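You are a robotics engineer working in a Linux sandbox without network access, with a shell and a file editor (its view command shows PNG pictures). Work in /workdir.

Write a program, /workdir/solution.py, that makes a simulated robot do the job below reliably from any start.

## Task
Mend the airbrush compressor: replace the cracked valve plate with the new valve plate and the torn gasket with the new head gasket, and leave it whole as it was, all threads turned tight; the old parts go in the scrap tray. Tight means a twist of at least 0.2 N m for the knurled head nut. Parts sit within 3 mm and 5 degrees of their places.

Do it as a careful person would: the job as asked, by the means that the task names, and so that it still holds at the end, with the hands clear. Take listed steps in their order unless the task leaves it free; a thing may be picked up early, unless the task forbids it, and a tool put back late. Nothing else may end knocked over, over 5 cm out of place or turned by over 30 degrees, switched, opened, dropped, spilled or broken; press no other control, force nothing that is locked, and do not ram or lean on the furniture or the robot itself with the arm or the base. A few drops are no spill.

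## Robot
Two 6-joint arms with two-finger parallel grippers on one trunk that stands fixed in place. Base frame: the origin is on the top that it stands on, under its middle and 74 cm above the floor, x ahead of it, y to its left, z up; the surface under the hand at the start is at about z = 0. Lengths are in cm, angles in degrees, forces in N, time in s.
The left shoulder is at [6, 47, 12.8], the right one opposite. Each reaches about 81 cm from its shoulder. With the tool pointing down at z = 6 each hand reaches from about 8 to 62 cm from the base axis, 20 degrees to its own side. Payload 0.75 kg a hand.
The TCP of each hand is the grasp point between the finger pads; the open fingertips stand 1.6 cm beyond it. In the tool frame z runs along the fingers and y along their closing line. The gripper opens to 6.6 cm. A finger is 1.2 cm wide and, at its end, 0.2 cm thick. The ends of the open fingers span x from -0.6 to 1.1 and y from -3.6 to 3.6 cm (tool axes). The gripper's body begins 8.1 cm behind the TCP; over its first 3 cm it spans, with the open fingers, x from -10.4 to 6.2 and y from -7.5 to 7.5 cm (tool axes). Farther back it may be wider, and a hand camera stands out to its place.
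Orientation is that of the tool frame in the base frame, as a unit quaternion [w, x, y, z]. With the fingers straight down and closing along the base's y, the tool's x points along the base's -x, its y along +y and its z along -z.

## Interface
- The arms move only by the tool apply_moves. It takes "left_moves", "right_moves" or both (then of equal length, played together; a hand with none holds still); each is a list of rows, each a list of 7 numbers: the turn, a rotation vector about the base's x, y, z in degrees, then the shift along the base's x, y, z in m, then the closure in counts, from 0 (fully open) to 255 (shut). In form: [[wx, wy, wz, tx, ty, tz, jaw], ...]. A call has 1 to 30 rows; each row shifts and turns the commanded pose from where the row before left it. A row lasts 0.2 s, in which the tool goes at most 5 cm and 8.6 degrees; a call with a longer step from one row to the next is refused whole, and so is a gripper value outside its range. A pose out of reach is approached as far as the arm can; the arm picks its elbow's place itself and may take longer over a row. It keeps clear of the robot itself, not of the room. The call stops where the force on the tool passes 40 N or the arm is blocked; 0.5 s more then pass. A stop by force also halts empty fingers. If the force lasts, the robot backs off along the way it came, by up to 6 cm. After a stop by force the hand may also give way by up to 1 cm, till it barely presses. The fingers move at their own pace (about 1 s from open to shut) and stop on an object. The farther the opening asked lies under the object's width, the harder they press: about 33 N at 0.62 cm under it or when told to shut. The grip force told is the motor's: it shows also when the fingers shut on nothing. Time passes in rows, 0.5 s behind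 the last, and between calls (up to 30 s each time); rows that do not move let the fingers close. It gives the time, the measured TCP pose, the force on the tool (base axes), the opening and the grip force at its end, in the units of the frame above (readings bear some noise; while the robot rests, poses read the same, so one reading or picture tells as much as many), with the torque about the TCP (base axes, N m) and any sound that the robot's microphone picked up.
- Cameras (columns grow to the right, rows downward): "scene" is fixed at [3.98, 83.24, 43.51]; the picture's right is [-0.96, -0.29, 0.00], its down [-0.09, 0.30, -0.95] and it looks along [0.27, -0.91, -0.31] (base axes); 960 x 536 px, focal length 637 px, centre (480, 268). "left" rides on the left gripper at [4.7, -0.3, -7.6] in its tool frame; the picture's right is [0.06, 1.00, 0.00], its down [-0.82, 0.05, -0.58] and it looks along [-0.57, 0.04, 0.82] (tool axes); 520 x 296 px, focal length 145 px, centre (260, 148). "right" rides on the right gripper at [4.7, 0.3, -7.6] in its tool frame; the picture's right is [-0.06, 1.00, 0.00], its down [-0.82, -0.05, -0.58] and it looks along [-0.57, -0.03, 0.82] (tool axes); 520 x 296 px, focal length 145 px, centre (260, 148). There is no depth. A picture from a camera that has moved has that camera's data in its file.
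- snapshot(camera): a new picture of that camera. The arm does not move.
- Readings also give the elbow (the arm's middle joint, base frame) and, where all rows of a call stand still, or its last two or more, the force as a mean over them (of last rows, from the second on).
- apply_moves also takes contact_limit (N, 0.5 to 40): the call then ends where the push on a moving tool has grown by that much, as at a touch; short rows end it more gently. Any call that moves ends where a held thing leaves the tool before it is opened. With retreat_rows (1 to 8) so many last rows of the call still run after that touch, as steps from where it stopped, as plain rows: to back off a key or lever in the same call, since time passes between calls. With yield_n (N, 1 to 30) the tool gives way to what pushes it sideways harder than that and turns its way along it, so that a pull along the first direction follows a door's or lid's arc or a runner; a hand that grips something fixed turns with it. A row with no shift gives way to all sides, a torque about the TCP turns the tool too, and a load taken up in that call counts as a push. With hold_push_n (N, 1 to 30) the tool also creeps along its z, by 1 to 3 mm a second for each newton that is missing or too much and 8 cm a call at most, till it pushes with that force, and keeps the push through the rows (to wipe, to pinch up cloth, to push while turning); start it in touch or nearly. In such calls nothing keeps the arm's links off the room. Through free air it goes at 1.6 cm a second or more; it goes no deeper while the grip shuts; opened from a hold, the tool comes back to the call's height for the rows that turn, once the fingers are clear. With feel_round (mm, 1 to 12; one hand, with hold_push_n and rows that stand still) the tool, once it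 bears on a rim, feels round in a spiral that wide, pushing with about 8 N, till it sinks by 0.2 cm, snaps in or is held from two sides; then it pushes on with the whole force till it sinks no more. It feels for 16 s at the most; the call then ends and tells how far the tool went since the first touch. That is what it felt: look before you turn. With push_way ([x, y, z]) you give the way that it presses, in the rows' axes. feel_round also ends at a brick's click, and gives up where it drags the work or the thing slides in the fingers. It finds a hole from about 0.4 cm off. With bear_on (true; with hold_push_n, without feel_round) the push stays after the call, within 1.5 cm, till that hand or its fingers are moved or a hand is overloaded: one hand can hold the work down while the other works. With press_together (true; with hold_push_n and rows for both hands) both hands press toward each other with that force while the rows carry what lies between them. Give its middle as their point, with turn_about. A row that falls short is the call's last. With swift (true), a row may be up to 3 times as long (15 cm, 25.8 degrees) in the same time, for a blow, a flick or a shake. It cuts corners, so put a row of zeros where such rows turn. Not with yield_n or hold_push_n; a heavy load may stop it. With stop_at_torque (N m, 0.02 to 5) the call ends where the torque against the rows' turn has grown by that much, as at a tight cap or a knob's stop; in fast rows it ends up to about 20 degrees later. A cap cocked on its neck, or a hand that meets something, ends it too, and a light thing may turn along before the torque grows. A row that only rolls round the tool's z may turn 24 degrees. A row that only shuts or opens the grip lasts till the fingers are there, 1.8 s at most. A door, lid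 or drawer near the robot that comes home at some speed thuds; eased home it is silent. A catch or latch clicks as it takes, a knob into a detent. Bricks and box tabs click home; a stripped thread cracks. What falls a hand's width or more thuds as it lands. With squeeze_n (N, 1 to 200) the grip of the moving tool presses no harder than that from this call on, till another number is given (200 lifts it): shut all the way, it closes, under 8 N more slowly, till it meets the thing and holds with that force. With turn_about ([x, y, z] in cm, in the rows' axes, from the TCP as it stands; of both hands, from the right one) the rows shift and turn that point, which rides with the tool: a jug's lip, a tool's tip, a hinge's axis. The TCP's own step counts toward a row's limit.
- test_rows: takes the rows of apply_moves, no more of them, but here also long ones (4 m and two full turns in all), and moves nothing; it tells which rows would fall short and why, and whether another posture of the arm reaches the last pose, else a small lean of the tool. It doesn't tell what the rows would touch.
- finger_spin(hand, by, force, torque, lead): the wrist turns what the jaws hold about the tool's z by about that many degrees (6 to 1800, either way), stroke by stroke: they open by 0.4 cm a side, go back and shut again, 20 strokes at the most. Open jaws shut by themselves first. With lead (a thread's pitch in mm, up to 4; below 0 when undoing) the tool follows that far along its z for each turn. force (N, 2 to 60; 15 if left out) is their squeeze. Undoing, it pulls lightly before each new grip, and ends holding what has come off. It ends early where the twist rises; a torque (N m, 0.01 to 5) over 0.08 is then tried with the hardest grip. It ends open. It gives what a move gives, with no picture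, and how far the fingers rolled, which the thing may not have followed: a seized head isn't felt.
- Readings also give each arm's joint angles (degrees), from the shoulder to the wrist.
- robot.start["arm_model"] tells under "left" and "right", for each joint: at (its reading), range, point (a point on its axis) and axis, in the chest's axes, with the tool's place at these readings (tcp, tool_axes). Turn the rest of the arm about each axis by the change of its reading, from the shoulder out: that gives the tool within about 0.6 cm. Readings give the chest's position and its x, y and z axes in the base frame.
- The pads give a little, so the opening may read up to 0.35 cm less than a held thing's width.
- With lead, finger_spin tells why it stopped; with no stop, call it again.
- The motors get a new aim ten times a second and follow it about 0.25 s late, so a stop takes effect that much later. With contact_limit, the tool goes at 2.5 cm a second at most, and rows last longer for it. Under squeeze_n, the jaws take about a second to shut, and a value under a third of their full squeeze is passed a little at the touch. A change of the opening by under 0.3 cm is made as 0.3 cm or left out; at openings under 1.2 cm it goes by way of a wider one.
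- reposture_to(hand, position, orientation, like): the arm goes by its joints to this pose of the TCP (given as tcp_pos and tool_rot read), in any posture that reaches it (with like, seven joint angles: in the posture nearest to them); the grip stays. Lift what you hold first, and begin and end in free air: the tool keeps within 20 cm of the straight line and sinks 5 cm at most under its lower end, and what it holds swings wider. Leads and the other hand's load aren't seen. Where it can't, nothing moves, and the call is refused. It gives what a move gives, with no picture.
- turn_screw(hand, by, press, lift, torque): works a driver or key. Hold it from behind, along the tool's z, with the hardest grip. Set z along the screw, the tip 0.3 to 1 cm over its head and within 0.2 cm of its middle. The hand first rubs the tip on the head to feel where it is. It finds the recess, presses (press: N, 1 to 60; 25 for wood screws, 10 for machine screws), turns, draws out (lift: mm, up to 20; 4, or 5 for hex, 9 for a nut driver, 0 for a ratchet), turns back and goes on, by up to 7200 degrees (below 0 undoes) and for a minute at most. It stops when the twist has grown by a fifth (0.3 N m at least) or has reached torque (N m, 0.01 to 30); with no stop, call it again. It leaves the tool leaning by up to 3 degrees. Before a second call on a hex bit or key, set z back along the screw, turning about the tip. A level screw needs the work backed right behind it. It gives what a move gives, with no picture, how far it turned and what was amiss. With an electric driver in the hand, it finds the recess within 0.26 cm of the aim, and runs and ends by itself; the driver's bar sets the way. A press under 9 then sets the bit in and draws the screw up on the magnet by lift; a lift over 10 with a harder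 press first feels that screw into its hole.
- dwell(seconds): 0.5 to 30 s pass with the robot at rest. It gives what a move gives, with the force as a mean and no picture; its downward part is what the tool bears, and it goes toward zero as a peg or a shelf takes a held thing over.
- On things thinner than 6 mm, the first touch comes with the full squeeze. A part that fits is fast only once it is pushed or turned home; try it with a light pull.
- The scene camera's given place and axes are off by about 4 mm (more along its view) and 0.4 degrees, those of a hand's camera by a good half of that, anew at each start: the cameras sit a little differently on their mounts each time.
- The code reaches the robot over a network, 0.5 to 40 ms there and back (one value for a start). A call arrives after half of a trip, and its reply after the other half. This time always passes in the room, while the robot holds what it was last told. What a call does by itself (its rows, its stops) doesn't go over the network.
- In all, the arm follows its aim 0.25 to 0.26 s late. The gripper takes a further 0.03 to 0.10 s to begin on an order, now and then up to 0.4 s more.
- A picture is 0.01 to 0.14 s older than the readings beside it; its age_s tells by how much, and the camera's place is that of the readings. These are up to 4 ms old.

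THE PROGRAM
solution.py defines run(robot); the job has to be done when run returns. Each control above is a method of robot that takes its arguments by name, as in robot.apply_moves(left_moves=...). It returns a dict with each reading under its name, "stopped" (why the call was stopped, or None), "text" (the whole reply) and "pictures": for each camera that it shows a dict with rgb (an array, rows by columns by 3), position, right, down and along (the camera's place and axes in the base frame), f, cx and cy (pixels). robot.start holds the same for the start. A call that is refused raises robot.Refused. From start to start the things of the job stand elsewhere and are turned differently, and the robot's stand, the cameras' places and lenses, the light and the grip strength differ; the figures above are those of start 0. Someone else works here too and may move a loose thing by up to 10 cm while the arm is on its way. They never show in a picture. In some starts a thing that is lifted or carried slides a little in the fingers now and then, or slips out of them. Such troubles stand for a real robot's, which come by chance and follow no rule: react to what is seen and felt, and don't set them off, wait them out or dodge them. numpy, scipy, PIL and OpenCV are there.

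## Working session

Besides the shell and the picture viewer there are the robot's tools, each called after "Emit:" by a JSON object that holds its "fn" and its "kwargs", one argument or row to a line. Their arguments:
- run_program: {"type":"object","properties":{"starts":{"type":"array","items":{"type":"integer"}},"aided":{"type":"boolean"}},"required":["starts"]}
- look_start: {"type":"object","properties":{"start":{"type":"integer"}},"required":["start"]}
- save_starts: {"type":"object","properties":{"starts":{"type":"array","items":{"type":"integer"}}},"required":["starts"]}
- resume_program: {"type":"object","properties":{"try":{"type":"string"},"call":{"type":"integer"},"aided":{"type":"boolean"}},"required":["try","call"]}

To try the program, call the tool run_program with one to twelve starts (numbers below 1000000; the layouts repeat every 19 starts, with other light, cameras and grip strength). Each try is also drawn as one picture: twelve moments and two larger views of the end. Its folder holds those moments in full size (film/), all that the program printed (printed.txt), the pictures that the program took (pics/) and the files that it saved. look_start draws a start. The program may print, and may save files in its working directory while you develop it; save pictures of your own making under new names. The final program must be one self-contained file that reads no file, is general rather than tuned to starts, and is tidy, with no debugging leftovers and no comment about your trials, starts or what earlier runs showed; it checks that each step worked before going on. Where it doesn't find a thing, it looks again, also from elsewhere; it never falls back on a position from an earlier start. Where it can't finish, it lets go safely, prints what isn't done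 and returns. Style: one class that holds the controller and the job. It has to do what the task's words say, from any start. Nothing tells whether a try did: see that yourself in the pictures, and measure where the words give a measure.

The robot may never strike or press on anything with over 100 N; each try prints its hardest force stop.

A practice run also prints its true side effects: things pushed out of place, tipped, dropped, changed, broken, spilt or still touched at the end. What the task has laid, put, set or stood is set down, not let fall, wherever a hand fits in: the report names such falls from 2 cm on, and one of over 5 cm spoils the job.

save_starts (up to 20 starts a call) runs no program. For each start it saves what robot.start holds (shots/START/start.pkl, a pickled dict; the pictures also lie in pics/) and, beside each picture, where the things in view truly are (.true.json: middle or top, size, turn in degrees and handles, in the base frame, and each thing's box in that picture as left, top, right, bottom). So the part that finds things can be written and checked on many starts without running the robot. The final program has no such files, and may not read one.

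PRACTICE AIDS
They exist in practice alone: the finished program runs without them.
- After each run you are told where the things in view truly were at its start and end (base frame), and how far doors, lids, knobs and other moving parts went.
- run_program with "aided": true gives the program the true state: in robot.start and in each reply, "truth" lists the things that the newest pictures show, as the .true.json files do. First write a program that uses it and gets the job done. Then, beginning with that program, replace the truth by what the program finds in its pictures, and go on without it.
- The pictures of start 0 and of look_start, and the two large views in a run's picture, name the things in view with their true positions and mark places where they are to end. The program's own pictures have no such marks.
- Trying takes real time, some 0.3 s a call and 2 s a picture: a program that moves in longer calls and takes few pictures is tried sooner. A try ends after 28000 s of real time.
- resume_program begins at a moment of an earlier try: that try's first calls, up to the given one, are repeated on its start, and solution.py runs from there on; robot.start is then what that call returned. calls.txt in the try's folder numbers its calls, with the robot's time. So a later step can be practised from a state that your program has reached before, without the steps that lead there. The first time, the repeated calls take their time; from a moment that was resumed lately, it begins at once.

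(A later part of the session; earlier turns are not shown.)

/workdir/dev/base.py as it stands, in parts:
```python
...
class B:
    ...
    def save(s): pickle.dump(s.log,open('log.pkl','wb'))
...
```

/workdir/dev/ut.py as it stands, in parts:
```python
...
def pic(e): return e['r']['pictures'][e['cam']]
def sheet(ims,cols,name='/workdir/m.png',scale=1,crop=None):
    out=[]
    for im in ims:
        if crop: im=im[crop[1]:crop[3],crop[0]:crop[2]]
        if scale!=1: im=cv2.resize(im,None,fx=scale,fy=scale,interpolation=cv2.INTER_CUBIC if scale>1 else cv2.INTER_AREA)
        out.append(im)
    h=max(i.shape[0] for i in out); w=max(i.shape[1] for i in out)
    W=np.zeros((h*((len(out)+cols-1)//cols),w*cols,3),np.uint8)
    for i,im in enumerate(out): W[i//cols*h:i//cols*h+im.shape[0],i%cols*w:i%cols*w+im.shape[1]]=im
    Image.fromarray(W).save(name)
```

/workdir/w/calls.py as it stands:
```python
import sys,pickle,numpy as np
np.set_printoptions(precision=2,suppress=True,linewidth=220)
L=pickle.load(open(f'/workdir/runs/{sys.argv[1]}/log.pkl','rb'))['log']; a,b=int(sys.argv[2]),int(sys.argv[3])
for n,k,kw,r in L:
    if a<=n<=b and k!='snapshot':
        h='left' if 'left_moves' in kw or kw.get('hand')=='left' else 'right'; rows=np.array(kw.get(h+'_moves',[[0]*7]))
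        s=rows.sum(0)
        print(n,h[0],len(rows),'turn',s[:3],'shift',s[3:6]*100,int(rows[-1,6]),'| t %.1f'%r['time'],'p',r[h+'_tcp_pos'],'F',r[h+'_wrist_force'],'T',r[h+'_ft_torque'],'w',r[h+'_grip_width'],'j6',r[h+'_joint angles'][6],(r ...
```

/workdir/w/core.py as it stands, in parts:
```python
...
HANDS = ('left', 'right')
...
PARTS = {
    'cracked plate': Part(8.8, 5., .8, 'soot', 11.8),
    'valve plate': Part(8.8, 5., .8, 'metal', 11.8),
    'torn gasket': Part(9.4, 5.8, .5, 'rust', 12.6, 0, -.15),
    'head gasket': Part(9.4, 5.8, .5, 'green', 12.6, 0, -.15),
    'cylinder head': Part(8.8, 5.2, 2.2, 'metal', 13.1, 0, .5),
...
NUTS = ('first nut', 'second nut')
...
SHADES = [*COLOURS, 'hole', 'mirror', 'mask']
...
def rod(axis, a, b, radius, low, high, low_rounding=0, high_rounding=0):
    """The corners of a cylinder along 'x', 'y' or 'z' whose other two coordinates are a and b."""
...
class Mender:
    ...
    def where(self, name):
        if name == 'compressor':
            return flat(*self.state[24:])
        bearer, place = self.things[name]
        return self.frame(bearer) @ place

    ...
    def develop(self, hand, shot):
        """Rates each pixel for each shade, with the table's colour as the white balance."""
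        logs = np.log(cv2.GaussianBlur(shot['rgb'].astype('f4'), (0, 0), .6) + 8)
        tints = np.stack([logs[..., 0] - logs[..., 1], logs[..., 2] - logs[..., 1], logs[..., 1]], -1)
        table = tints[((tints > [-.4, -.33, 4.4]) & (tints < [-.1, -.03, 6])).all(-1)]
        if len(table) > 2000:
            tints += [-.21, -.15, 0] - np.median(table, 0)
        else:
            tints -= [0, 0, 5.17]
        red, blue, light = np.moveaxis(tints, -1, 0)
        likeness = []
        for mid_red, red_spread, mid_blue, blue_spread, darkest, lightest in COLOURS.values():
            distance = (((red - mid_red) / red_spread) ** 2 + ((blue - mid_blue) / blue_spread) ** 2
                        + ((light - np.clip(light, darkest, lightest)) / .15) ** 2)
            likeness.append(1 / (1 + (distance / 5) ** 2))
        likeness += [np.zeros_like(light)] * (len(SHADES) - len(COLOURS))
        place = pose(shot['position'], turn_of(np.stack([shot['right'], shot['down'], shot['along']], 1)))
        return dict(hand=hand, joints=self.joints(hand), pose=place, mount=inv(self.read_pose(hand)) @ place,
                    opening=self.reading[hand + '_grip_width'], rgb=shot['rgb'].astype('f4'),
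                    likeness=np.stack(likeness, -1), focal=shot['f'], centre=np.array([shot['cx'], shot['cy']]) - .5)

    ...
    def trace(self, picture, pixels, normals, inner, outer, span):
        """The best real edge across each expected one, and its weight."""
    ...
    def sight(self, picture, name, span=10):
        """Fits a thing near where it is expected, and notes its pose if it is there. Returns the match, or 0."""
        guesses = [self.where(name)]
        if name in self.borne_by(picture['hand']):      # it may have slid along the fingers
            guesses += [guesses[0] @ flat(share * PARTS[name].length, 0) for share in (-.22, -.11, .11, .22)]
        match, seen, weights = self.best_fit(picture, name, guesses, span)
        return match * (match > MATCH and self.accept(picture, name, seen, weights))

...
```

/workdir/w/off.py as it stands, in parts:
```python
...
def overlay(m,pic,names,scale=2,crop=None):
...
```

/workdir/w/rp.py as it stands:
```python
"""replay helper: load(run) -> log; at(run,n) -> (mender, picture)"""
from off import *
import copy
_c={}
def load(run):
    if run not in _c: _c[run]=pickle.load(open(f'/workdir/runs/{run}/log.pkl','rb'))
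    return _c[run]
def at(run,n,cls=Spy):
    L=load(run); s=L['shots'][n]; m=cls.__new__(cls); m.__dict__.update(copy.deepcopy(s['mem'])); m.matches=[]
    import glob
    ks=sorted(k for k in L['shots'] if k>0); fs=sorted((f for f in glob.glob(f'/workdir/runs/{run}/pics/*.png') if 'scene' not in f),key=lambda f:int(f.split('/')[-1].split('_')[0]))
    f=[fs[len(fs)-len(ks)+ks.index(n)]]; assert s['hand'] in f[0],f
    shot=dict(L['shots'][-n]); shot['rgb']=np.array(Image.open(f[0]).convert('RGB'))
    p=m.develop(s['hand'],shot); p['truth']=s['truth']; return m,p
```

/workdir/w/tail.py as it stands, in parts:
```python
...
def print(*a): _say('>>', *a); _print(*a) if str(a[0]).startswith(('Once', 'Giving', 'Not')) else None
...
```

```bash
cd /workdir/w; python3 calls.py 023_start13 1016 1080 | cut -c1-215; sed -n '/STEP 16/,$p' ../runs/023_start16/trace.txt | cut -c1-200 | grep -A16 "stroke 1278"
```

```text
1017 r 2 turn [-0.43  0.39  0.01] shift [ 0.04  0.11 -0.87] 93 | t 1152.0 p [38.79, -1.88, 20.57] F [3.0, 2.3, 4.2] T [-0.12, 0.01, 0.05] w 4.03 j6 -161.5  
1018 r 2 turn [-0.75  0.75  0.03] shift [-0.05 -0.02 -0.64] 93 | t 1153.0 p [38.65, -1.86, 19.73] F [-6.2, -9.6, -5.2] T [0.05, 0.0, 0.02] w 4.03 j6 -161.5  
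1019 r 2 turn [-0.64  0.37 -0.01] shift [ 0.39 -0.29 -0.26] 93 | t 1153.9 p [38.65, -1.87, 19.61] F [-2.7, -2.4, 0.1] T [-0.03, -0.05, -0.11] w 4.03 j6 -161.5  
1020 r 2 turn [0. 0. 0.] shift [ 0.05 -0.03 -0.21] 93 | t 1154.8 p [38.68, -1.87, 19.18] F [3.1, 5.1, 4.0] T [-0.07, 0.03, -0.11] w 4.03 j6 -161.6  
1021 r 1 turn [ 0.1   0.19 -1.48] shift [0. 0. 0.] 93 | t 1155.7 p [38.7, -1.94, 19.16] F [-4.7, -4.9, -1.8] T [0.06, -0.11, 0.05] w 4.03 j6 -161.0  
1022 r 1 turn [ 0.1   0.19 -1.48] shift [0. 0. 0.] 93 | t 1156.4 p [38.64, -2.01, 19.14] F [-5.0, -5.8, -2.1] T [0.1, -0.02, 0.08] w 4.03 j6 -159.3  
1023 r 1 turn [ 0.1   0.19 -1.48] shift [0. 0. 0.] 93 | t 1157.1 p [38.78, -1.92, 19.12] F [1.0, 4.1, 2.2] T [0.0, -0.02, 0.11] w 4.03 j6 -157.8  
1024 r 1 turn [ 0.1   0.19 -1.48] shift [0. 0. 0.] 93 | t 1157.9 p [38.75, -1.98, 19.08] F [0.9, -0.1, 0.2] T [0.02, 0.04, 0.09] w 4.03 j6 -156.3  
1025 r 1 turn [ 0.1   0.19 -1.48] shift [0. 0. 0.] 93 | t 1158.9 p [38.58, -2.06, 18.96] F [-7.6, -9.5, -5.0] T [0.08, -0.06, 0.09] w 4.03 j6 -154.8  
1026 r 1 turn [0. 0. 0.] shift [0. 0. 0.] 255 | t 1160.6 p [38.65, -1.89, 19.05] F [6.6, 9.2, 8.8] T [-0.13, 0.03, 0.03] w 2.53 j6 -154.6  
1027 r 6 turn [  3.11   5.68 -44.53] shift [ 0.    0.   -0.01] 255 | t 1162.3 p [38.51, -1.85, 19.06] F [0.9, 1.7, 1.1] T [-0.15, 0.05, 0.12] w 2.4 j6 -110.1  
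1028 r 6 turn [  3.11   5.68 -44.53] shift [ 0.    0.   -0.01] 255 | t 1164.0 p [38.61, -1.72, 19.07] F [0.0, 1.1, 1.1] T [-0.11, 0.03, 0.14] w 2.4 j6 -65.1  
1029 r 6 turn [  3.11   5.68 -44.53] shift [ 0.    0.   -0.01] 255 | t 1165.9 p [38.7, -1.79, 19.03] F [1.5, 1.8, 1.4] T [-0.01, -0.02, 0.15] w 2.38 j6 -20.1  
1030 r 6 turn [  3.1    5.68 -44.53] shift [ 0.    0.   -0.01] 255 | t 1167.6 p [38.72, -1.87, 18.99] F [2.6, 4.7, 2.0] T [-0.09, -0.09, 0.1] w 2.38 j6 24.9  
1031 r 6 turn [  3.11   5.68 -44.53] shift [ 0.    0.   -0.01] 255 | t 1169.4 p [38.71, -1.9, 18.94] F [7.0, 10.3, 8.6] T [-0.19, 0.04, 0.12] w 2.38 j6 69.7  
1032 r 6 turn [  3.11   5.68 -44.53] shift [ 0.    0.   -0.01] 255 | t 1171.2 p [38.68, -1.93, 18.89] F [-7.7, -9.1, -1.4] T [0.14, -0.09, 0.1] w 2.38 j6 115.1  
1033 r 6 turn [  3.11   5.68 -44.53] shift [ 0.    0.   -0.01] 255 | t 1172.9 p [38.65, -1.93, 18.85] F [-1.0, 0.2, 0.3] T [0.0, -0.18, 0.12] w 2.38 j6 159.8  
1034 r 1 turn [0. 0. 0.] shift [0. 0. 0.] 116 | t 1173.8 p [38.65, -1.93, 18.85] F [1.6, 0.4, -0.6] T [0.03, 0.04, 0.1] w 3.56 j6 160.3  
1035 r 14 turn [-21.78 -39.78 311.72] shift [0. 0. 0.] 116 | t 1177.1 p [38.8, -1.89, 18.65] F [4.3, 5.9, 2.4] T [-0.03, -0.06, -0.1] w 3.56 j6 -153.8  
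1036 r 2 turn [0. 0. 0.] shift [-0.44  0.27  0.  ] 116 | t 1178.1 p [38.77, -1.9, 18.53] F [7.1, 9.6, 3.9] T [-0.08, 0.06, 0.03] w 3.56 j6 -154.2  
1037 r 2 turn [ 0.02  0.02 -0.22] shift [-0.08  0.03  0.  ] 116 | t 1179.0 p [38.56, -1.9, 18.49] F [-1.1, -2.9, -1.9] T [0.08, -0.02, 0.06] w 3.56 j6 -154.0  
1038 r 2 turn [ 0.02  0.03 -0.28] shift [ 0.44 -0.24  0.  ] 116 | t 1179.9 p [38.53, -1.92, 18.68] F [-7.0, -9.3, -5.3] T [0.09, -0.06, -0.08] w 3.56 j6 -154.0  
1039 r 2 turn [ 0.02  0.03 -0.28] shift [0.09 0.05 0.  ] 116 | t 1180.8 p [38.61, -1.91, 18.71] F [-4.6, -5.0, -2.4] T [-0.05, 0.11, 0.08] w 3.56 j6 -154.0  
1040 r 1 turn [0. 0. 0.] shift [0. 0. 0.] 255 | t 1182.4 p [38.77, -1.83, 18.91] F [4.3, 6.4, 6.5] T [-0.11, 0.04, 0.11] w 2.38 j6 -153.9  
1041 r 6 turn [  3.13   5.69 -44.53] shift [ 0.    0.   -0.01] 255 | t 1184.1 p [38.77, -1.92, 18.86] F [0.2, 0.0, 1.7] T [-0.06, 0.0, 0.1] w 2.38 j6 -109.3  
1042 r 6 turn [  3.13   5.69 -44.53] shift [ 0.    0.   -0.01] 255 | t 1185.8 p [38.73, -1.97, 18.8] F [-0.1, -0.2, 0.5] T [0.0, -0.06, 0.14] w 2.38 j6 -64.5  
1043 r 6 turn [  3.12   5.69 -44.53] shift [ 0.    0.   -0.01] 255 | t 1187.5 p [38.65, -1.98, 18.77] F [4.1, 6.7, 7.2] T [-0.18, 0.11, 0.09] w 2.38 j6 -19.3  
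1044 r 6 turn [  3.12   5.69 -44.53] shift [ 0.    0.   -0.01] 255 | t 1189.3 p [38.61, -1.93, 18.79] F [3.1, 5.2, 5.5] T [-0.2, 0.03, 0.12] w 2.38 j6 25.7  
1045 r 6 turn [  3.12   5.69 -44.53] shift [ 0.    0.   -0.01] 255 | t 1191.0 p [38.61, -1.86, 18.76] F [5.9, 10.1, 9.8] T [-0.13, 0.12, 0.11] w 2.38 j6 70.9  
1046 r 6 turn [  3.12   5.69 -44.53] shift [ 0.    0.   -0.01] 255 | t 1192.7 p [38.65, -1.82, 18.73] F [2.6, 4.7, 3.0] T [-0.07, 0.07, 0.12] w 2.38 j6 115.7  
1047 r 6 turn [  3.11   5.69 -44.53] shift [ 0.    0.   -0.01] 255 | t 1194.7 p [38.69, -1.82, 18.71] F [3.5, 4.7, 3.8] T [0.01, -0.04, 0.07] w 2.38 j6 161.1  
1048 r 1 turn [0. 0. 0.] shift [0. 0. 0.] 116 | t 1196.0 p [38.67, -1.83, 18.72] F [-0.3, -0.1, 0.0] T [0.07, -0.08, -0.03] w 3.56 j6 161.1  
1049 r 14 turn [-21.8  -39.8  311.71] shift [0. 0. 0.] 116 | t 1199.3 p [38.79, -1.8, 18.52] F [6.1, 9.9, 4.6] T [-0.09, 0.0, -0.1] w 3.56 j6 -153.0  
1050 r 2 turn [0. 0. 0.] shift [-0.08 -0.07  0.  ] 116 | t 1200.3 p [38.8, -1.81, 18.52] F [4.4, 5.8, 1.1] T [0.04, -0.01, -0.08] w 3.56 j6 -153.4  
1051 r 2 turn [ 0.02  0.03 -0.28] shift [-0.41  0.17  0.  ] 116 | t 1201.2 p [38.74, -1.89, 18.16] F [10.7, 13.1, 5.3] T [-0.06, 0.08, 0.02] w 3.56 j6 -153.5  
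1052 r 1 turn [0. 0. 0.] shift [0. 0. 0.] 255 | t 1202.9 p [38.61, -1.87, 18.31] F [4.6, 6.4, -0.3] T [0.03, -0.02, 0.11] w 2.18 j6 -153.2  
1053 r 6 turn [  3.12   5.69 -44.53] shift [ 0.    0.   -0.01] 255 | t 1204.7 p [38.58, -1.76, 18.29] F [-5.0, -7.4, -5.4] T [0.02, -0.06, 0.11] w 2.2 j6 -108.4  
1054 r 6 turn [  3.11   5.69 -44.53] shift [ 0.    0.   -0.01] 255 | t 1206.4 p [38.63, -1.66, 18.32] F [10.7, 14.3, 4.3] T [-0.18, 0.06, 0.11] w 2.18 j6 -63.6  
1055 r 6 turn [  3.12   5.69 -44.53] shift [ 0.    0.   -0.01] 255 | t 1208.1 p [38.75, -1.69, 18.32] F [2.8, 4.0, 0.7] T [0.06, -0.19, 0.11] w 2.2 j6 -18.6  
1056 r 6 turn [  3.12   5.69 -44.53] shift [ 0.    0.   -0.01] 255 | t 1209.8 p [38.75, -1.81, 18.33] F [6.6, 8.8, 0.7] T [0.02, -0.14, 0.13] w 2.2 j6 26.4  
1057 r 6 turn [  3.12   5.69 -44.53] shift [ 0.    0.   -0.01] 255 | t 1211.6 p [38.72, -1.84, 18.29] F [-0.1, -1.1, -0.3] T [-0.06, -0.12, 0.09] w 2.2 j6 71.4  
1058 r 6 turn [  3.12   5.69 -44.53] shift [ 0.    0.   -0.01] 255 | t 1213.3 p [38.68, -1.82, 18.22] F [10.2, 13.6, 5.2] T [-0.12, 0.04, 0.12] w 2.18 j6 116.5  
1059 r 6 turn [  3.12   5.69 -44.53] shift [ 0.    0.   -0.01] 255 | t 1215.0 p [38.67, -1.83, 18.21] F [1.2, 0.4, -0.1] T [0.05, -0.11, 0.09] w 2.18 j6 161.5  
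1060 r 1 turn [0. 0. 0.] shift [0. 0. 0.] 116 | t 1215.9 p [38.48, -1.95, 18.29] F [-3.4, -5.6, -3.6] T [0.08, -0.02, 0.05] w 3.56 j6 162.0  
1061 r 14 turn [-21.89 -39.85 311.7 ] shift [0. 0. 0.] 116 | t 1219.3 p [38.36, -1.98, 18.48] F [-6.0, -8.3, -4.8] T [0.1, -0.02, -0.04] w 3.56 j6 -152.2  
1062 r 2 turn [0. 0. 0.] shift [0.43 0.   0.  ] 116 | t 1220.2 p [38.51, -1.85, 18.9] F [-9.7, -11.7, -6.2] T [0.1, -0.04, -0.04] w 3.56 j6 -152.9  
1063 r 2 turn [ 0.03  0.04 -0.41] shift [0.12 0.06 0.  ] 116 | t 1221.1 p [38.62, -1.73, 18.88] F [-9.3, -10.9, -5.0] T [0.06, 0.01, -0.08] w 3.56 j6 -152.9  
1064 r 1 turn [0. 0. 0.] shift [0. 0. 0.] 255 | t 1222.7 p [38.86, -1.79, 18.9] F [5.3, 8.1, 9.5] T [-0.2, 0.03, -0.09] w 2.38 j6 -152.9  
1065 r 6 turn [  3.14   5.7  -44.53] shift [ 0.    0.   -0.01] 255 | t 1224.5 p [38.92, -1.96, 18.79] F [0.8, 0.1, 3.0] T [-0.1, -0.01, 0.09] w 2.4 j6 -108.4  
1066 r 6 turn [  3.13   5.7  -44.53] shift [ 0.    0.   -0.01] 255 | t 1226.3 p [38.8, -2.12, 18.74] F [-9.5, -12.0, 0.3] T [0.07, -0.06, 0.11] w 2.4 j6 -63.3  
1067 r 6 turn [  3.13   5.7  -44.53] shift [ 0.    0.   -0.01] 255 | t 1228.0 p [38.64, -1.92, 18.6] F [-10.8, -15.7, 0.5] T [0.01, -0.1, 0.08] w 2.38 j6 -18.4  
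1068 r 6 turn [  3.13   5.69 -44.53] shift [ 0.    0.   -0.01] 255 | t 1229.8 p [38.67, -1.87, 18.58] F [1.0, 1.9, 7.3] T [-0.19, 0.17, 0.14] w 2.38 j6 26.6  
1069 r 6 turn [  3.13   5.7  -44.53] shift [ 0.    0.   -0.01] 255 | t 1231.5 p [38.69, -1.87, 18.56] F [-9.5, -12.2, -0.8] T [0.1, -0.05, 0.13] w 2.38 j6 71.3  
1070 r 6 turn [  3.13   5.69 -44.53] shift [ 0.    0.   -0.01] 255 | t 1233.2 p [38.69, -1.89, 18.54] F [-10.5, -13.9, -0.8] T [0.04, -0.1, 0.13] w 2.38 j6 116.5  
1071 r 6 turn [  3.13   5.69 -44.53] shift [ 0.    0.   -0.01] 255 | t 1234.9 p [38.67, -1.85, 18.5] F [2.0, 2.7, 3.3] T [-0.14, 0.08, 0.13] w 2.38 j6 161.6  
1072 r 1 turn [0. 0. 0.] shift [0. 0. 0.] 116 | t 1235.9 p [38.73, -1.81, 18.64] F [-7.1, -10.4, -4.6] T [0.04, 0.03, 0.08] w 3.56 j6 161.8  
1073 r 14 turn [-21.95 -39.83 311.7 ] shift [0. 0. 0.] 116 | t 1239.2 p [38.86, -1.78, 18.37] F [3.7, 3.5, 1.8] T [-0.05, 0.1, -0.06] w 3.56 j6 -152.4  
1074 r 2 turn [0. 0. 0.] shift [-0.09 -0.1   0.  ] 116 | t 1240.1 p [38.92, -1.78, 18.14] F [9.3, 12.8, 6.1] T [-0.07, 0.09, -0.08] w 3.56 j6 -152.7  
1075 r 2 turn [ 0.02  0.02 -0.21] shift [-0.39  0.09  0.  ] 116 | t 1241.1 p [38.81, -1.85, 18.18] F [5.6, 7.2, 2.1] T [0.06, -0.07, 0.12] w 3.56 j6 -152.6  
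1076 r 2 turn [0. 0. 0.] shift [-0.06 -0.05  0.  ] 116 | t 1242.0 p [38.77, -1.88, 18.18] F [5.7, 8.2, 2.4] T [0.06, -0.05, 0.08] w 3.56 j6 -152.5  
1077 r 1 turn [0. 0. 0.] shift [0. 0. 0.] 255 | t 1243.7 p [38.66, -1.85, 18.0] F [-0.3, -0.4, 0.5] T [0.1, -0.09, 0.05] w 2.13 j6 -152.5  
1078 r 6 turn [  3.14   5.69 -44.53] shift [ 0.    0.   -0.01] 255 | t 1245.5 p [38.63, -1.8, 18.05] F [3.9, 3.6, -0.3] T [-0.28, 0.09, 0.14] w 2.16 j6 -108.1  
1079 r 1 turn [0. 0. 0.] shift [0. 0. 0.] 129 | t 1246.8 p [38.51, -1.59, 18.1] F [2.2, 3.6, 0.8] T [0.08, -0.02, -0.01] w 3.23 j6 -107.9  
1080 r 12 turn [ -2.54 -13.71  52.53] shift [ 0.21 -0.2   4.53] 93 | t 1249.8 p [38.54, -1.74, 22.36] F [6.3, 9.2, 3.8] T [-0.14, 0.02, -0.11] w 4.25 j6 -161.1  
  stroke 1278 at [23.04 -1.68 19.11] friction 0.09 wound 2241 0.15/2.31 0.15/2.31 0.20/2.31 0.20/2.31 0.23/2.31 0.23/2.31 0.26/2.31 0.24/2.31 0.27/2.31 0.30/2.31 0.34/2.31 0.33/2.31 0.34/2.31 0.42/2.3
  lift 1282 calls 3 True [-0.02 -0.04  2.57] F [-3.8, -9.6, -4.3]
  sight 1283 compressor  True 0.47 4 chg [-0.01  0.01  0.    0.    0.    0.02] off [ 0.08 -0.4  -0.78]
  sight 1283 second nut compressor True 0.44 4 chg [-0.01  0.02 -0.   -0.   -0.    0.  ] ERR [-0.06  0.03  0.05] true [23.5, -2.0, 18.1] yaw 165.0 tilt 0
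>> Once more: the second nut is not seen in its place.
  travel 1284 right [22.31 -3.63 23.    0.    0.    0.  ] miss [-0.04  0.12 -0.32] [-0.28 -0.    0.53]
  sight 1285 second nut compressor True 0.37 4 chg [ 0.39  0.08 -0.    0.    0.    0.  ] ERR [-0.26 -0.32  0.65] true [23.5, -2.0, 18.1] yaw 165.0 tilt 0
  travel 1286 right [22.31 -3.63 23.    0.    0.   60.  ] miss [-0.06  0.07 -0.3 ] [-0.33  0.07 -0.3 ]
  sight 1287 second nut compressor True 0.37 4 chg [-0.13 -0.04 -0.   -0.   -0.    0.  ] ERR [-0.04  0.16  0.65] true [23.5, -2.0, 18.1] yaw 165.0 tilt 0
  travel 1288 right [ 22.31  -3.63  23.     0.     0.   -60.  ] miss [-0.04 -0.03 -0.34] [-0.57  0.04  0.63]
  sight 1289 second nut compressor True 0.43 4 chg [ 0.28 -0.15 -0.   -0.    0.   -0.  ] ERR [-0.38 -0.1   0.65] true [23.5, -2.0, 18.1] yaw 165.0 tilt 0
  travel 1290 right [22.31 -3.63 16.    0.    0.    0.  ] miss [-0.03  0.11  6.35] [-0.21  0.06 -0.49]
  search 1291 second nut False 0.17 4  
  travel 1292 right [22.31 -3.63 16.    0.    0.   90.  ] miss [-0.02  0.08  6.26] [-0.27  0.03 -0.36]
  search 1293 second nut False 0 0  
  travel 1294 right [ 22.31  -3.63  16.     0.     0.   -90.  ] miss [-0.03  0.09  6.12] [-0.13  0.02  0.66]
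  search 1295 second nut False 0.0 4  
```

```bash
cd /workdir/w; cat > v6.py <<'E'
from rp import *
run=sys.argv[1]; ims=[]
for n in map(int,sys.argv[3:]):
    m,p=at(run,n); name=sys.argv[2]
    if name not in m.things: name='compressor'
    m.sight(p,'compressor'); m.sight(p,name); print(n,m.matches)
    ims.append(overlay(m,p,['compressor',name],2,(110,0,410,296)))
    ims.append(cv2.cvtColor(cv2.resize((p['likeness'][...,SHADES.index(PARTS[name].colour)]*255).astype('u1'),None,fx=2,fy=2)[:,220:820],cv2.COLOR_GRAY2RGB))
Image.fromarray(np.vstack([np.hstack(ims[i:i+2]) for i in range(0,len(ims),2)])).save('/workdir/m.png')
E
python3 v6.py 023_start16 "second nut" 1283 1285; grep -h "sight.*nut compressor True" ../runs/02[013]_*/trace.txt | awk '{print $7}' | sort -n | uniq -c | tr '\n' ' '
```

```text
1283 [np.float64(0.47), np.float64(0.47), np.float64(0.2), np.float64(0.17), np.float64(0.43), np.float64(0.43), np.float64(0.44), np.float64(0.41)]
1285 [np.float64(0.56), np.float64(0.56), np.float64(0.56), np.float64(0.16), np.float64(0.22), np.float64(0.22), np.float64(0.2), np.float64(0.24)]
      2 0.37       4 0.43       1 0.44       1 0.47       1 0.48       2 0.49       2 0.5       3 0.51       2 0.53       5 0.54       1 0.55       3 0.56       4 0.57       4 0.58       4 0.59       3 0.6       7 0.61       7 0.62       5 0.63       7 0.64       4 0.65       4 0.66       1 0.68       1 0.7       2 0.71       2 0.72 
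```

View /workdir/m.png

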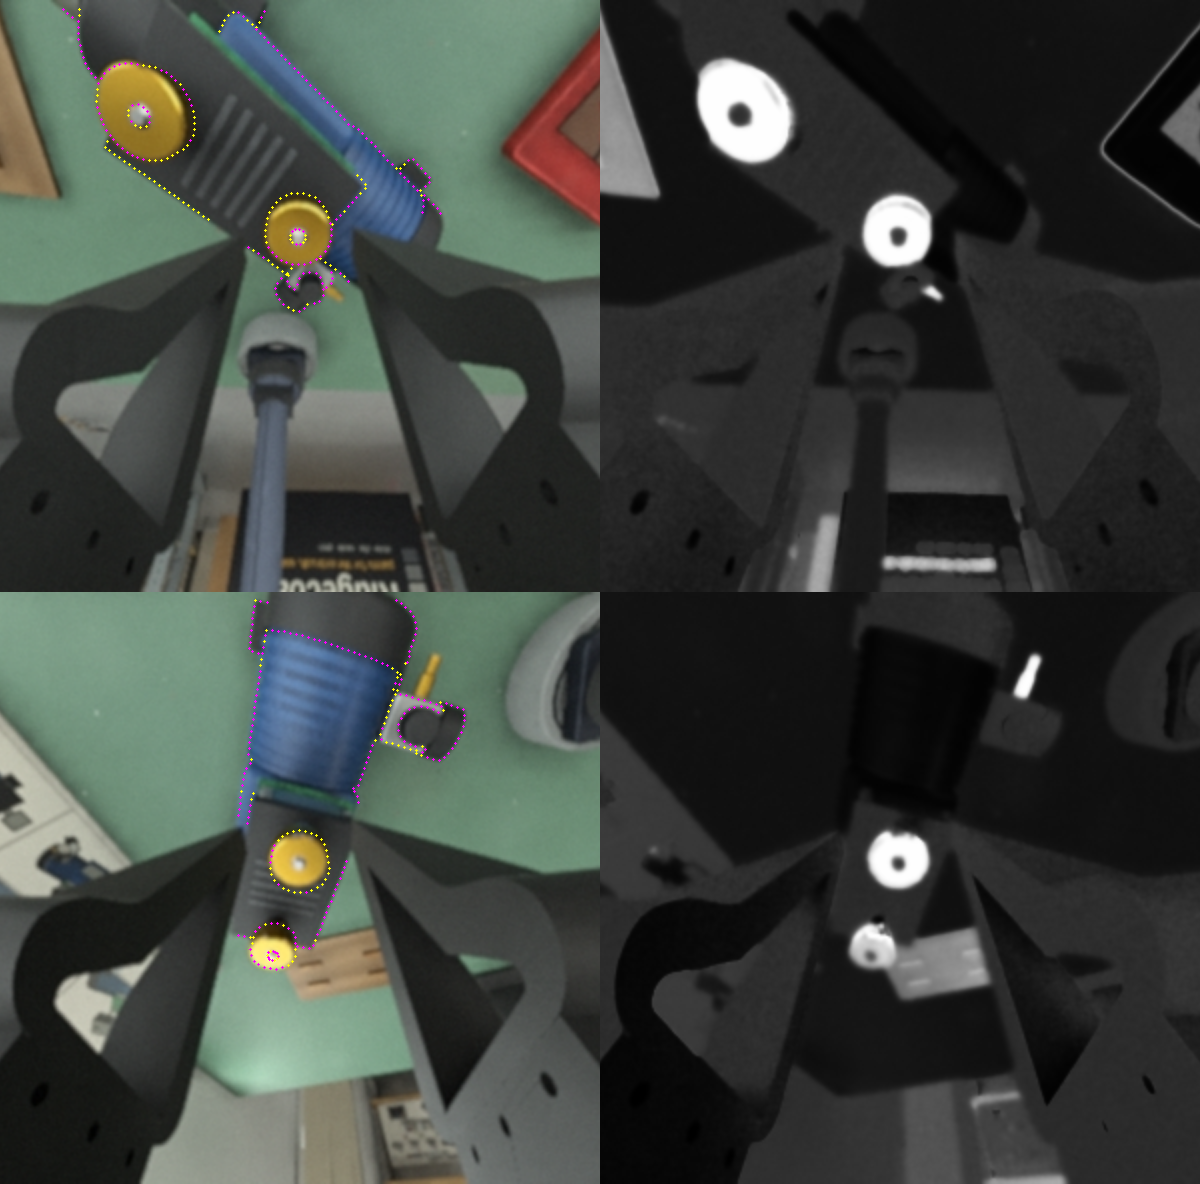

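```bash
cd /workdir/runs; for d in 019_* 020_* 021_* 023_*; do grep -q slipped $d/trace.txt && { echo "== $d"; grep -B4 -A5 -m2 "slipped" $d/trace.txt | cut -c1-210; }; done 2>/dev/null | head -120
```

```text
== 019_start4
  lower 1173 calls 3 until 2.10 got 2.09 miss [0.17 0.11] [-0.42  0.64  0.03] F [6.3, 9.3, 3.8]
  sight 1174 compressor  True 0.5 4 chg [ 0.01 -0.    0.    0.    0.    0.  ] off [ 0.63 -0.21 -0.81]
  lower 1181 calls 7 until 0.00 got 0.05 miss [0.08 0.07] [ 0.02 -0.09 -0.05] F [4.9, 6.5, 2.7]
  shut 1182 first sleeve 1.19 33.5
>> Once more: the first sleeve has slipped out of the fingers.
>> Giving up: neither hand can bring the first sleeve to its place. Not done: fit the first sleeve, fit the second sleeve, screw the first nut tight, screw the second nut tight.
  travel 1185 right [ 30.   -44.18  28.     0.     0.     0.  ] miss [0.58 0.43 1.22] [ 0.29 -1.84  0.5 ]
END 1185 1250.3 [  1.35  -0.11  -0.19  -2.06   0.64   0.12  -0.1   -0.02  -0.08  -0.15   0.13   0.1   -1.01  -0.48   0.21   1.36   1.05  -2.    -0.07   0.32   0.1   -0.18  -0.08  -0.11  38.51  -6.74 -95.81]
== 019_start9
  sight 330 compressor  True 0.7 1 chg [ 0. -0.  0.  0.  0.  0.] off [0.16 0.5  0.97]
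  lower 336 calls 6 until 0.00 got -0.06 miss [-0.06  0.04] [0.03 0.02 0.28] F [1.6, -3.1, 1.4]
  shut 337 cylinder head 5.14 33.0
REPLY 342 stopped in row 1 (left hand): the held thing left the tool; the commanded pose is now the measured one []
>> Once more: the cylinder head has slipped out of the fingers.
>> Giving up: there is no room to lay the cylinder head down. Not done: take the cylinder head off, scrap the torn gasket, scrap the cracked plate, fit the valve plate, fit the head gasket, fit the cylinder hea
  travel 344 left [30.   44.18 28.    0.    0.    0.  ] miss [-0.15 -0.15  0.63] [ 0.09 -0.55 -0.42]
END 344 466.2 [ -1.38  -0.04  -0.08   1.89   0.34  -0.25   0.42   0.01  -0.18   0.01   0.1    0.03   1.98   0.37  -1.08  -3.62  -1.92   2.15  -0.05  -0.12  -0.08   0.29  -0.03   0.03  28.13   5.65 -62.03]
== 020_start1
STEP 7 scrap the torn gasket call 435 time 556.7
 route torn gasket scrap right scrap lean 5 to [ 35.2  -28.33   0.4 ] -90 cpu 0.0
  travel 436 right [ 27.34 -12.68  24.     0.     0.     0.  ] miss [ 0.15 -0.47 -0.11] [ 0.15 -0.09 -0.31]
REPLY 438 stopped in row 13 (right hand): the held thing left the tool; the commanded pose is now the measured one []
>> Once more: the torn gasket has slipped out of the fingers.
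  travel 440 right [ 42.08 -42.52  16.     0.     0.     0.  ] miss [ 0.19 -0.01  0.45] [-0.01 -1.04  0.42]
  search 441 torn gasket False 0 0  
  travel 442 right [ 42.08 -42.52  16.     0.     0.    90.  ] miss [0.01 0.03 0.18] [ 0.21 -0.28  0.01]
  search 443 torn gasket False 0 0  
  travel 444 right [ 42.08 -42.52  16.     0.     0.   -90.  ] miss [ 0.05 -0.07  0.06] [-0.27 -0.14  0.25]
== 020_start15
  shut 603 valve plate 4.91 33.0
  lift 606 calls 3 True [-0.14  0.09  1.38] F [-0.6, -0.5, -5.3]
  sight 607 valve plate left True 0.72 1 chg [ 0.02  0.03 -0.05  0.3  -0.32  0.16] ERR [ 0.44 -0.07  0.06] true [27.0, 31.3, 3.4] yaw -76.0 tilt 1
REPLY 608 stopped in row 7 (left hand): the held thing left the tool; the commanded pose is now the measured one []
>> Once more: the valve plate has slipped out of the fingers.
  travel 610 left [27.45 23.56 16.    0.    0.    0.  ] miss [ 0.22 -0.23 -0.05] [ 0.26  0.14 -0.42]
  search 611 valve plate True 0.67 1 [ 29.    24.04   0.48   0.76   0.69 -99.43] ERR [ 0.44 -0.14 -0.42] true [28.6, 24.6, 1.3] yaw -98.0 tilt 10
STEP 9 fit the valve plate call 611 time 720.0
 route valve plate fit left fit lean 4 to [31.08  6.9  11.8 ] -34 cpu 0.0
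  travel 612 left [ 29.01  24.1    7.14  -3.05   0.54 -54.57] miss [ 0.16 -0.3   0.37] [-0.22 -0.44 -0.35]
== 020_start18
  sight 95 compressor  True 0.64 1 chg [-0.01 -0.    0.    0.    0.   -0.  ] off [-0.14 -0.35  1.48]
  lower 100 calls 5 until 0.00 got -0.21 miss [ 0.01 -0.04] [ 0.73  0.47 -0.14] F [4.5, -7.5, 3.1]
  shut 101 first nut 2.3 33.3
REPLY 104 stopped in row 2 (left hand): the held thing left the tool; the commanded pose is now the measured one ['heard: thud']
>> Once more: the first nut has slipped out of the fingers.
  travel 106 left [27.44 12.26 23.    0.    0.    0.  ] miss [-0.04 -0.1  -0.44] [ 0.79  0.65 -0.12]
  sight 107 first nut compressor False 0.0 4 chg [ 0.  0.  0.  0.  0. -0.] 
  travel 108 left [27.44 12.26 23.    0.    0.   60.  ] miss [-0.11 -0.23 -0.51] [-0.04  0.74 -0.7 ]
  sight 109 first nut compressor False 0.0 4 chg [ 0.  0.  0.  0.  0. -0.] 
  travel 110 left [ 27.44  12.26  23.     0.     0.   -60.  ] miss [ 0.11  0.14 -0.45] [1.06 0.03 0.45]
== 020_start4
  sight 281 compressor  True 0.68 1 chg [ 0.01 -0.02  0.    0.    0.   -0.01] off [ 0.02 -0.03 -0.04]
  lower 287 calls 6 until 0.00 got -0.01 miss [-0.02  0.04] [ 0.02 -0.21 -0.13] F [6.8, 9.1, 2.5]
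  shut 288 head cover 5.48 33.1
REPLY 290 stopped in row 2 (right hand): the held thing left the tool; the commanded pose is now the measured one []
>> Once more: the head cover has slipped out of the fingers.
  travel 292 right [37.38 -7.94 23.    0.    0.    0.  ] miss [ 0.32  0.08 -0.99] [-0.85  0.57 -0.07]
  sight 293 head cover compressor True 0.56 4 chg [ 0.24 -0.17  0.39 -0.21 -0.24 -0.64] ERR [-0.21 -0.25  0.29] true [38.8, -6.2, 15.9] yaw -95.0 tilt 0
  travel 294 right [37.38 -7.94 23.    0.    0.   60.  ] miss [ 0.3   0.06 -0.65] [-0.54  0.25 -0.49]
  sight 295 head cover compressor True 0.75 1 chg [ 0.1   0.04  0.03  0.06  0.16 -0.74] ERR [ 0.   -0.13 -0.07] true [38.8, -6.2, 15.9] yaw -95.0 tilt 0
STEP 5 take the head cover off call 295 time 398.2
== 021_start11
  shut 1085 second nut 2.3 32.8
  lift 1089 calls 4 True [0.05 0.01 1.93] F [0.3, 0.8, -4.3]
  sight 1090 second nut right True 0.69 7 chg [ 0.06  0.    0.    0.    0.01 -0.  ] ERR [-0.1  -0.01  0.09] true [20.8, -16.1, 2.6] yaw -4.0 tilt 1
REPLY 1091 stopped in row 6 (right hand): the held thing left the tool; the commanded pose is now the measured one []
>> Once more: the second nut has slipped out of the fingers.
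  travel 1093 right [ 20.53 -17.07  16.     0.     0.     0.  ] miss [-0.05 -0.14 -0.7 ] [-0.6   0.47  0.28]
  search 1094 second nut True 0.65 4 [ 19.83 -16.48  -0.     0.    -0.    -0.  ] ERR [-0.12 -0.11 -0.05] true [19.6, -16.5, 0.7] yaw 61.0 tilt 0
STEP 16 screw the second nut tight call 1094 time 1381.0
 route second nut fit right fit lean 0 to [29.27 -3.77 18.1 ] 62 cpu 0.0
  travel 1095 right [ 19.83 -16.48   7.25   0.     0.   140.  ] miss [0.22 0.25 0.39] [ 0.68 -0.61 -0.57]
== 021_start8
  lower 220 calls 6 until 2.10 got 2.04 miss [-0.03 -0.04] [0.16 0.28 0.08] F [2.5, -5.5, 3.4]
  sight 221 compressor  True 0.54 4 chg [ 0.    0.01  0.    0.    0.   -0.  ] off [ 0.29 -0.29  0.01]
  lower 231 calls 10 until 0.00 got 0.08 miss [-0.1   0.37] [ 0.28  0.04 -0.12] F [-3.2, 7.6, -4.5]
  shut 232 first sleeve 1.23 32.7
>> Once more: the first sleeve has slipped out of the fingers.
  travel 235 left [24.22  4.84 23.    0.    0.    0.  ] miss [ 0.16 -0.12 -0.42] [ 0.31  0.28 -0.11]
  sight 236 first sleeve compressor True 0.51 4 chg [ 0.01  0.1   0.    0.   -0.   -0.  ] ERR [-0.02 -0.08  0.  ] true [25.5, 3.2, 16.9] yaw -100.0 tilt 0
STEP 3 take the first sleeve off call 236 time 357.1
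 route first sleeve park left park lean 0 to [10.5 17.   0. ] -81 cpu 0.0
  travel 237 left [25.02  3.   22.7   0.    0.    0.  ] miss [-0.06  0.39  0.2 ] [-0.29 -0.02 -0.06]
== 023_start10
  shut 806 head cover 5.49 32.7
  lift 810 calls 4 True [ 0.02 -0.07  1.44] F [3.3, -0.8, -2.8]
  sight 811 head cover left True 0.82 1 chg [ 0.02  0.   -0.03 -0.26  0.12 -0.25] ERR [-0.04  0.02 -0.07] true [40.8, 21.3, 2.0] yaw -36.0 tilt 1
REPLY 812 stopped in row 6 (left hand): the held thing left the tool; the commanded pose is now the measured one []
>> Once more: the head cover has slipped out of the fingers.
  travel 814 left [38.59 22.57 16.    0.    0.    0.  ] miss [ 0.08  0.01 -0.53] [0.61 0.65 0.38]
  search 815 head cover True 0.78 1 [ 40.28  21.49   0.06   0.05   0.31 -43.42] ERR [-0.11  0.06 -0.04] true [40.8, 21.5, 0.6] yaw -43.0 tilt 0
STEP 12 fit the head cover call 815 time 967.8
 route head cover fit left fit lean 8 to [29.72  9.49 15.3 ] -81 cpu 0.0
  travel 816 left [40.42 21.37  7.27  5.65  6.07 -6.75] miss [0.23 0.03 0.57] [-0.53 -0.63  0.59]
```

```bash
cd /workdir/runs; grep -h DROP 022_*/trace.txt | cut -c1-170 | head -70; cat ../w/bench.py | head -60
```

```text
DROP 118 first nut from [-8.09 -5.96 18.76] to [28.4, 24.4, 3.1] in compressor [-20.69  -7.46   3.1 ] tilt 180
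DROP 196 second nut from [ 8.78 -0.27 18.15] to [23.6, -3.7, 9.5] in compressor [ 7.56 -3.75  9.5 ] tilt 135
DROP 316 head cover from [ -7.48 -10.58  16.17] to [21.4, 13.0, 0.6] in compressor [ -7.81 -10.9    0.6 ] tilt 0
DROP 359 cylinder head from [-0.06 -0.02 20.61] to [29.4, 2.7, 14.2] in compressor [-0.36 -0.23 14.2 ] tilt 0
DROP 111 first nut from [-12.13 -10.64  12.86] to [9.7, 11.2, 0.7] in compressor [ -3.48 -20.16   0.7 ] tilt 0
DROP 195 second nut from [ 8.82  0.71 18.26] to [24.1, -16.9, 0.7] in compressor [15.34  5.21  0.7 ] tilt 180
DROP 118 first nut from [-8.57 -3.36 20.48] to [17.0, -8.0, 1.2] in compressor [  4.48 -13.73   1.2 ] tilt 90
DROP 124 first nut from [-8.57 -3.36 20.48] to [31.2, -6.2, 18.1] in compressor [ 3.16  0.52 18.1 ] tilt 0
DROP 203 second nut from [ 6.24 -4.76 20.42] to [9.5, -4.3, 1.2] in compressor [  0.34 -21.01   1.2 ] tilt 90
DROP 235 first sleeve from [ 1.67 -3.9  20.28] to [26.4, -12.6, 0.6] in compressor [ 9.35 -4.57  0.6 ] tilt 0
DROP 269 second sleeve from [ 3.12 -0.04 20.73] to [31.2, -6.3, 16.9] in compressor [ 3.26  0.45 16.9 ] tilt 0
DROP 112 first nut from [ -8.61 -10.6   14.55] to [5.6, 8.2, 1.2] in compressor [  5.82 -19.91   1.2 ] tilt 90
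DROP 116 first nut from [ -8.61 -10.6   14.55] to [23.5, -2.0, 18.1] in compressor [ 2.89  0.48 18.1 ] tilt 0
DROP 190 second nut from [ 3.2  -0.   21.01] to [23.5, -2.0, 18.7] in compressor [ 2.93  0.44 18.7 ] tilt 0
DROP 109 first nut from [-3.13  0.07 20.82] to [31.2, 5.1, 18.7] in compressor [-3.08 -0.12 18.7 ] tilt 0
DROP 182 second nut from [-3.87 -8.87 16.08] to [17.9, 3.1, 1.2] in compressor [ 6.97 -9.02  1.2 ] tilt 90
DROP 114 first nut from [-3.28  0.01 20.63] to [52.6, 40.9, 0.7] in compressor [-31.67  33.19   0.7 ] tilt 0
DROP 111 first nut from [-3.67 -1.77 20.33] to [32.1, 6.1, 16.9] in compressor [-3.81 -1.79 16.9 ] tilt 0
DROP 180 second nut from [ 3.19  0.01 20.84] to [29.7, -0.6, 18.7] in compressor [ 3.13  0.04 18.7 ] tilt 0
DROP 115 first nut from [-17.95  -3.56  12.24] to [22.3, 22.3, 1.2] in compressor [-17.42   2.67   1.2 ] tilt 90
DROP 119 first nut from [-17.95  -3.56  12.24] to [29.1, 2.9, 18.1] in compressor [ 2.9  -0.46 18.1 ] tilt 0
DROP 190 second nut from [ 2.99  0.08 21.04] to [30.0, 6.1, 17.1] in compressor [ 0.54  1.86 17.1 ] tilt 169
DROP 271 second sleeve from [-15.93  -3.16  12.43] to [14.9, 16.6, 0.6] in compressor [-15.82  -6.55   0.6 ] tilt 180
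"""moved-thing benchmark on logged pictures"""
from rp import *
import re,glob,collections
from multiprocessing import Pool
def cases(runs):
    out=[]
    for run in runs:
        for l in open(f'/workdir/runs/{run}/trace.txt'):
            r=re.match(r'  sight (\d+) (\w+ \w+) (table|left|right|compressor) True ([\d.]+) \d+ chg .* ERR \[(.*?)\]',l)
            if r and np.abs(np.array(r[5].split(),float)).max()<.7: out.append((run,int(r[1]),r[2],r[3]))
    return out
class B(Spy):
    def hunt(s,name): raise KeyError
def one(c):
    run,n,name,bearer=c; rng=np.random.default_rng(n); m,p=at(run,n,B); m.lost=[]
    if m.things[name][0]!=bearer: return None
    ok=m.sight(p,name); ref=m.where(name); mt=max(m.matches)
    if not ok: return c,'unseen',mt,0
    if bearer=='table':
        a=rng.uniform(0,7); d=rng.choice([rng.uniform(1,4),rng.uniform(3,10)]); m.note(name,'table',pose((d*np.cos(a),d*np.sin(a),0))@ref@flat(0,0,rng.normal(0,12)*(not m.is_round(name))))
        try: m.confirm(p,name)
        except LookupError:
            if m.lost: return c,'none',mt,d
    else:
        d=rng.uniform(-1,1)*(.5 if m.is_round(name) else 2); T=m.tool(p['hand']); m.note(name,bearer,pose(T[:3,0]*d)@ref@pose(turn=(0,rng.normal(0,3)*(not m.is_round(name)),0)))
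        if not m.sight(p,name): return c,'none',mt,d
    e=twist_of(inv(ref)@m.where(name))
    return c,'good' if norm(e[:2])<(.5 if bearer=='table' else .15) and (m.is_round(name) or abs(wrap(e[5],180))<4) else 'WRONG',mt,d,e,max(m.matches)
if __name__=='__main__':
    C=cases(['020_start%d'%k for k in (0,9,15,14,7,1,4)]); kind=sys.argv[1]; C=[c for c in C if (c[3]=='table' if kind=='table' else c[3] in HANDS)][::int(sys.argv[2])]
    t=time.time(); R=[r for r in Pool(2).map(one,C) if r]; S=collections.defaultdict(list)
    for r in R: S[r[0][2].replace('first ','').replace('second ','')].append(r)
    for k,v in S.items(): print(k,dict(collections.Counter(r[1] for r in v)),'match pct',np.percentile([r[2] for r in v],[0,10,50]))
    for r in [r for r in R if r[1]!='good'][:int(sys.argv[3]) if len(sys.argv)>3 else 0]: print(r[0],r[1],'%.2f d %.1f'%r[2:4],*r[4:])
    print(len(R),time.time()-t)
```

```bash
cd /workdir/w; cat > v7.py <<'E'
from rp import *
import re,glob
from multiprocessing import Pool
C=[]
for d in sorted(glob.glob('/workdir/runs/023_*')):
    for l in open(d+'/trace.txt'):
        r=re.match(r'  sight (\d+) (\w+ nut) (table|left|right|compressor) True',l)
        if r: C.append((d.split('/')[-1],int(r[1]),r[2],r[3]))
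C=[c for c in C if c[3]=='compressor']+[c for c in C if c[3]=='table'][::3]+[c for c in C if c[3] in HANDS][::5]
V=[(1.28,.1,.01),(1.25,.1,.01),(1.22,.1,.01),(1.28,.1,.3),(1.25,.1,.3),(1.25,.02,.01),(1.28,.2,.01)]
def one(c):
    out=[]
    for rad,rd,lz in V:
        class K(Spy):
            def part_shapes(s,name):
                sh=super().part_shapes(name)
                if name in NUTS: sh[0]=(rod('z',0,0,rad,0,1.3,rd,rd),)+sh[0][1:]
                return sh
            def leeway(s,name):
                l=list(super().leeway(name))
                if name in NUTS: l[2]=max(l[2],lz)
                return l
        m,p=at(c[0],c[1],K)
        if c[3]=='compressor': m.sight(p,'compressor')
        m.matches=[]; b=m.where(c[2]); m.sight(p,c[2]); out.append((max(m.matches),(m.where(c[2])-b)[2,3]))
    return out
R=np.array(Pool(2).map(one,C))
for k in ('compressor','table','left','right'):
    s=np.array([c[3]==k for c in C]); print(k,s.sum())
    for i,v in enumerate(V): print('  ',v,np.percentile(R[s,i,0],[0,10,50]),'dz',R[s,i,1].mean().round(2),R[s,i,1].std().round(2))
E
python3 v7.py
```

```text
compressor 35
   (1.28, 0.1, 0.01) [0.24 0.46 0.61] dz -0.0 0.0
   (1.25, 0.1, 0.01) [0.38 0.48 0.62] dz 0.0 0.0
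   (1.22, 0.1, 0.01) [0.4  0.5  0.56] dz 0.0 0.0
   (1.28, 0.1, 0.3) [0.4  0.53 0.64] dz -0.11 0.15
   (1.25, 0.1, 0.3) [0.41 0.54 0.64] dz 0.04 0.16
   (1.25, 0.02, 0.01) [0.36 0.5  0.62] dz -0.0 0.0
   (1.28, 0.2, 0.01) [0.37 0.48 0.61] dz 0.0 0.0
table 16
   (1.28, 0.1, 0.01) [0.65 0.67 0.71] dz -0.0 0.04
   (1.25, 0.1, 0.01) [0.64 0.66 0.7 ] dz 0.05 0.03
   (1.22, 0.1, 0.01) [0.59 0.62 0.66] dz 0.1 0.04
   (1.28, 0.1, 0.3) [0.65 0.68 0.71] dz -0.01 0.11
   (1.25, 0.1, 0.3) [0.65 0.69 0.71] dz 0.16 0.13
   (1.25, 0.02, 0.01) [0.66 0.67 0.69] dz 0.01 0.05
   (1.28, 0.2, 0.01) [0.63 0.68 0.7 ] dz 0.05 0.03
left 11
   (1.28, 0.1, 0.01) [0.6  0.63 0.7 ] dz -0.0 0.0
   (1.25, 0.1, 0.01) [0.59 0.62 0.65] dz 0.0 0.0
   (1.22, 0.1, 0.01) [0.51 0.52 0.59] dz 0.0 0.0
   (1.28, 0.1, 0.3) [0.6  0.64 0.7 ] dz 0.02 0.08
   (1.25, 0.1, 0.3) [0.62 0.64 0.71] dz 0.14 0.08
   (1.25, 0.02, 0.01) [0.61 0.63 0.67] dz -0.0 0.0
   (1.28, 0.2, 0.01) [0.53 0.56 0.62] dz 0.0 0.0
right 9
   (1.28, 0.1, 0.01) [0.53 0.63 0.71] dz -0.0 0.0
   (1.25, 0.1, 0.01) [0.54 0.56 0.65] dz 0.0 0.0
   (1.22, 0.1, 0.01) [0.45 0.47 0.57] dz 0.0 0.0
   (1.28, 0.1, 0.3) [0.56 0.65 0.74] dz 0.03 0.08
   (1.25, 0.1, 0.3) [0.57 0.66 0.72] dz 0.16 0.09
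   (1.25, 0.02, 0.01) [0.54 0.63 0.71] dz -0.0 0.0
   (1.28, 0.2, 0.01) [0.49 0.51 0.62] dz 0.0 0.0
```

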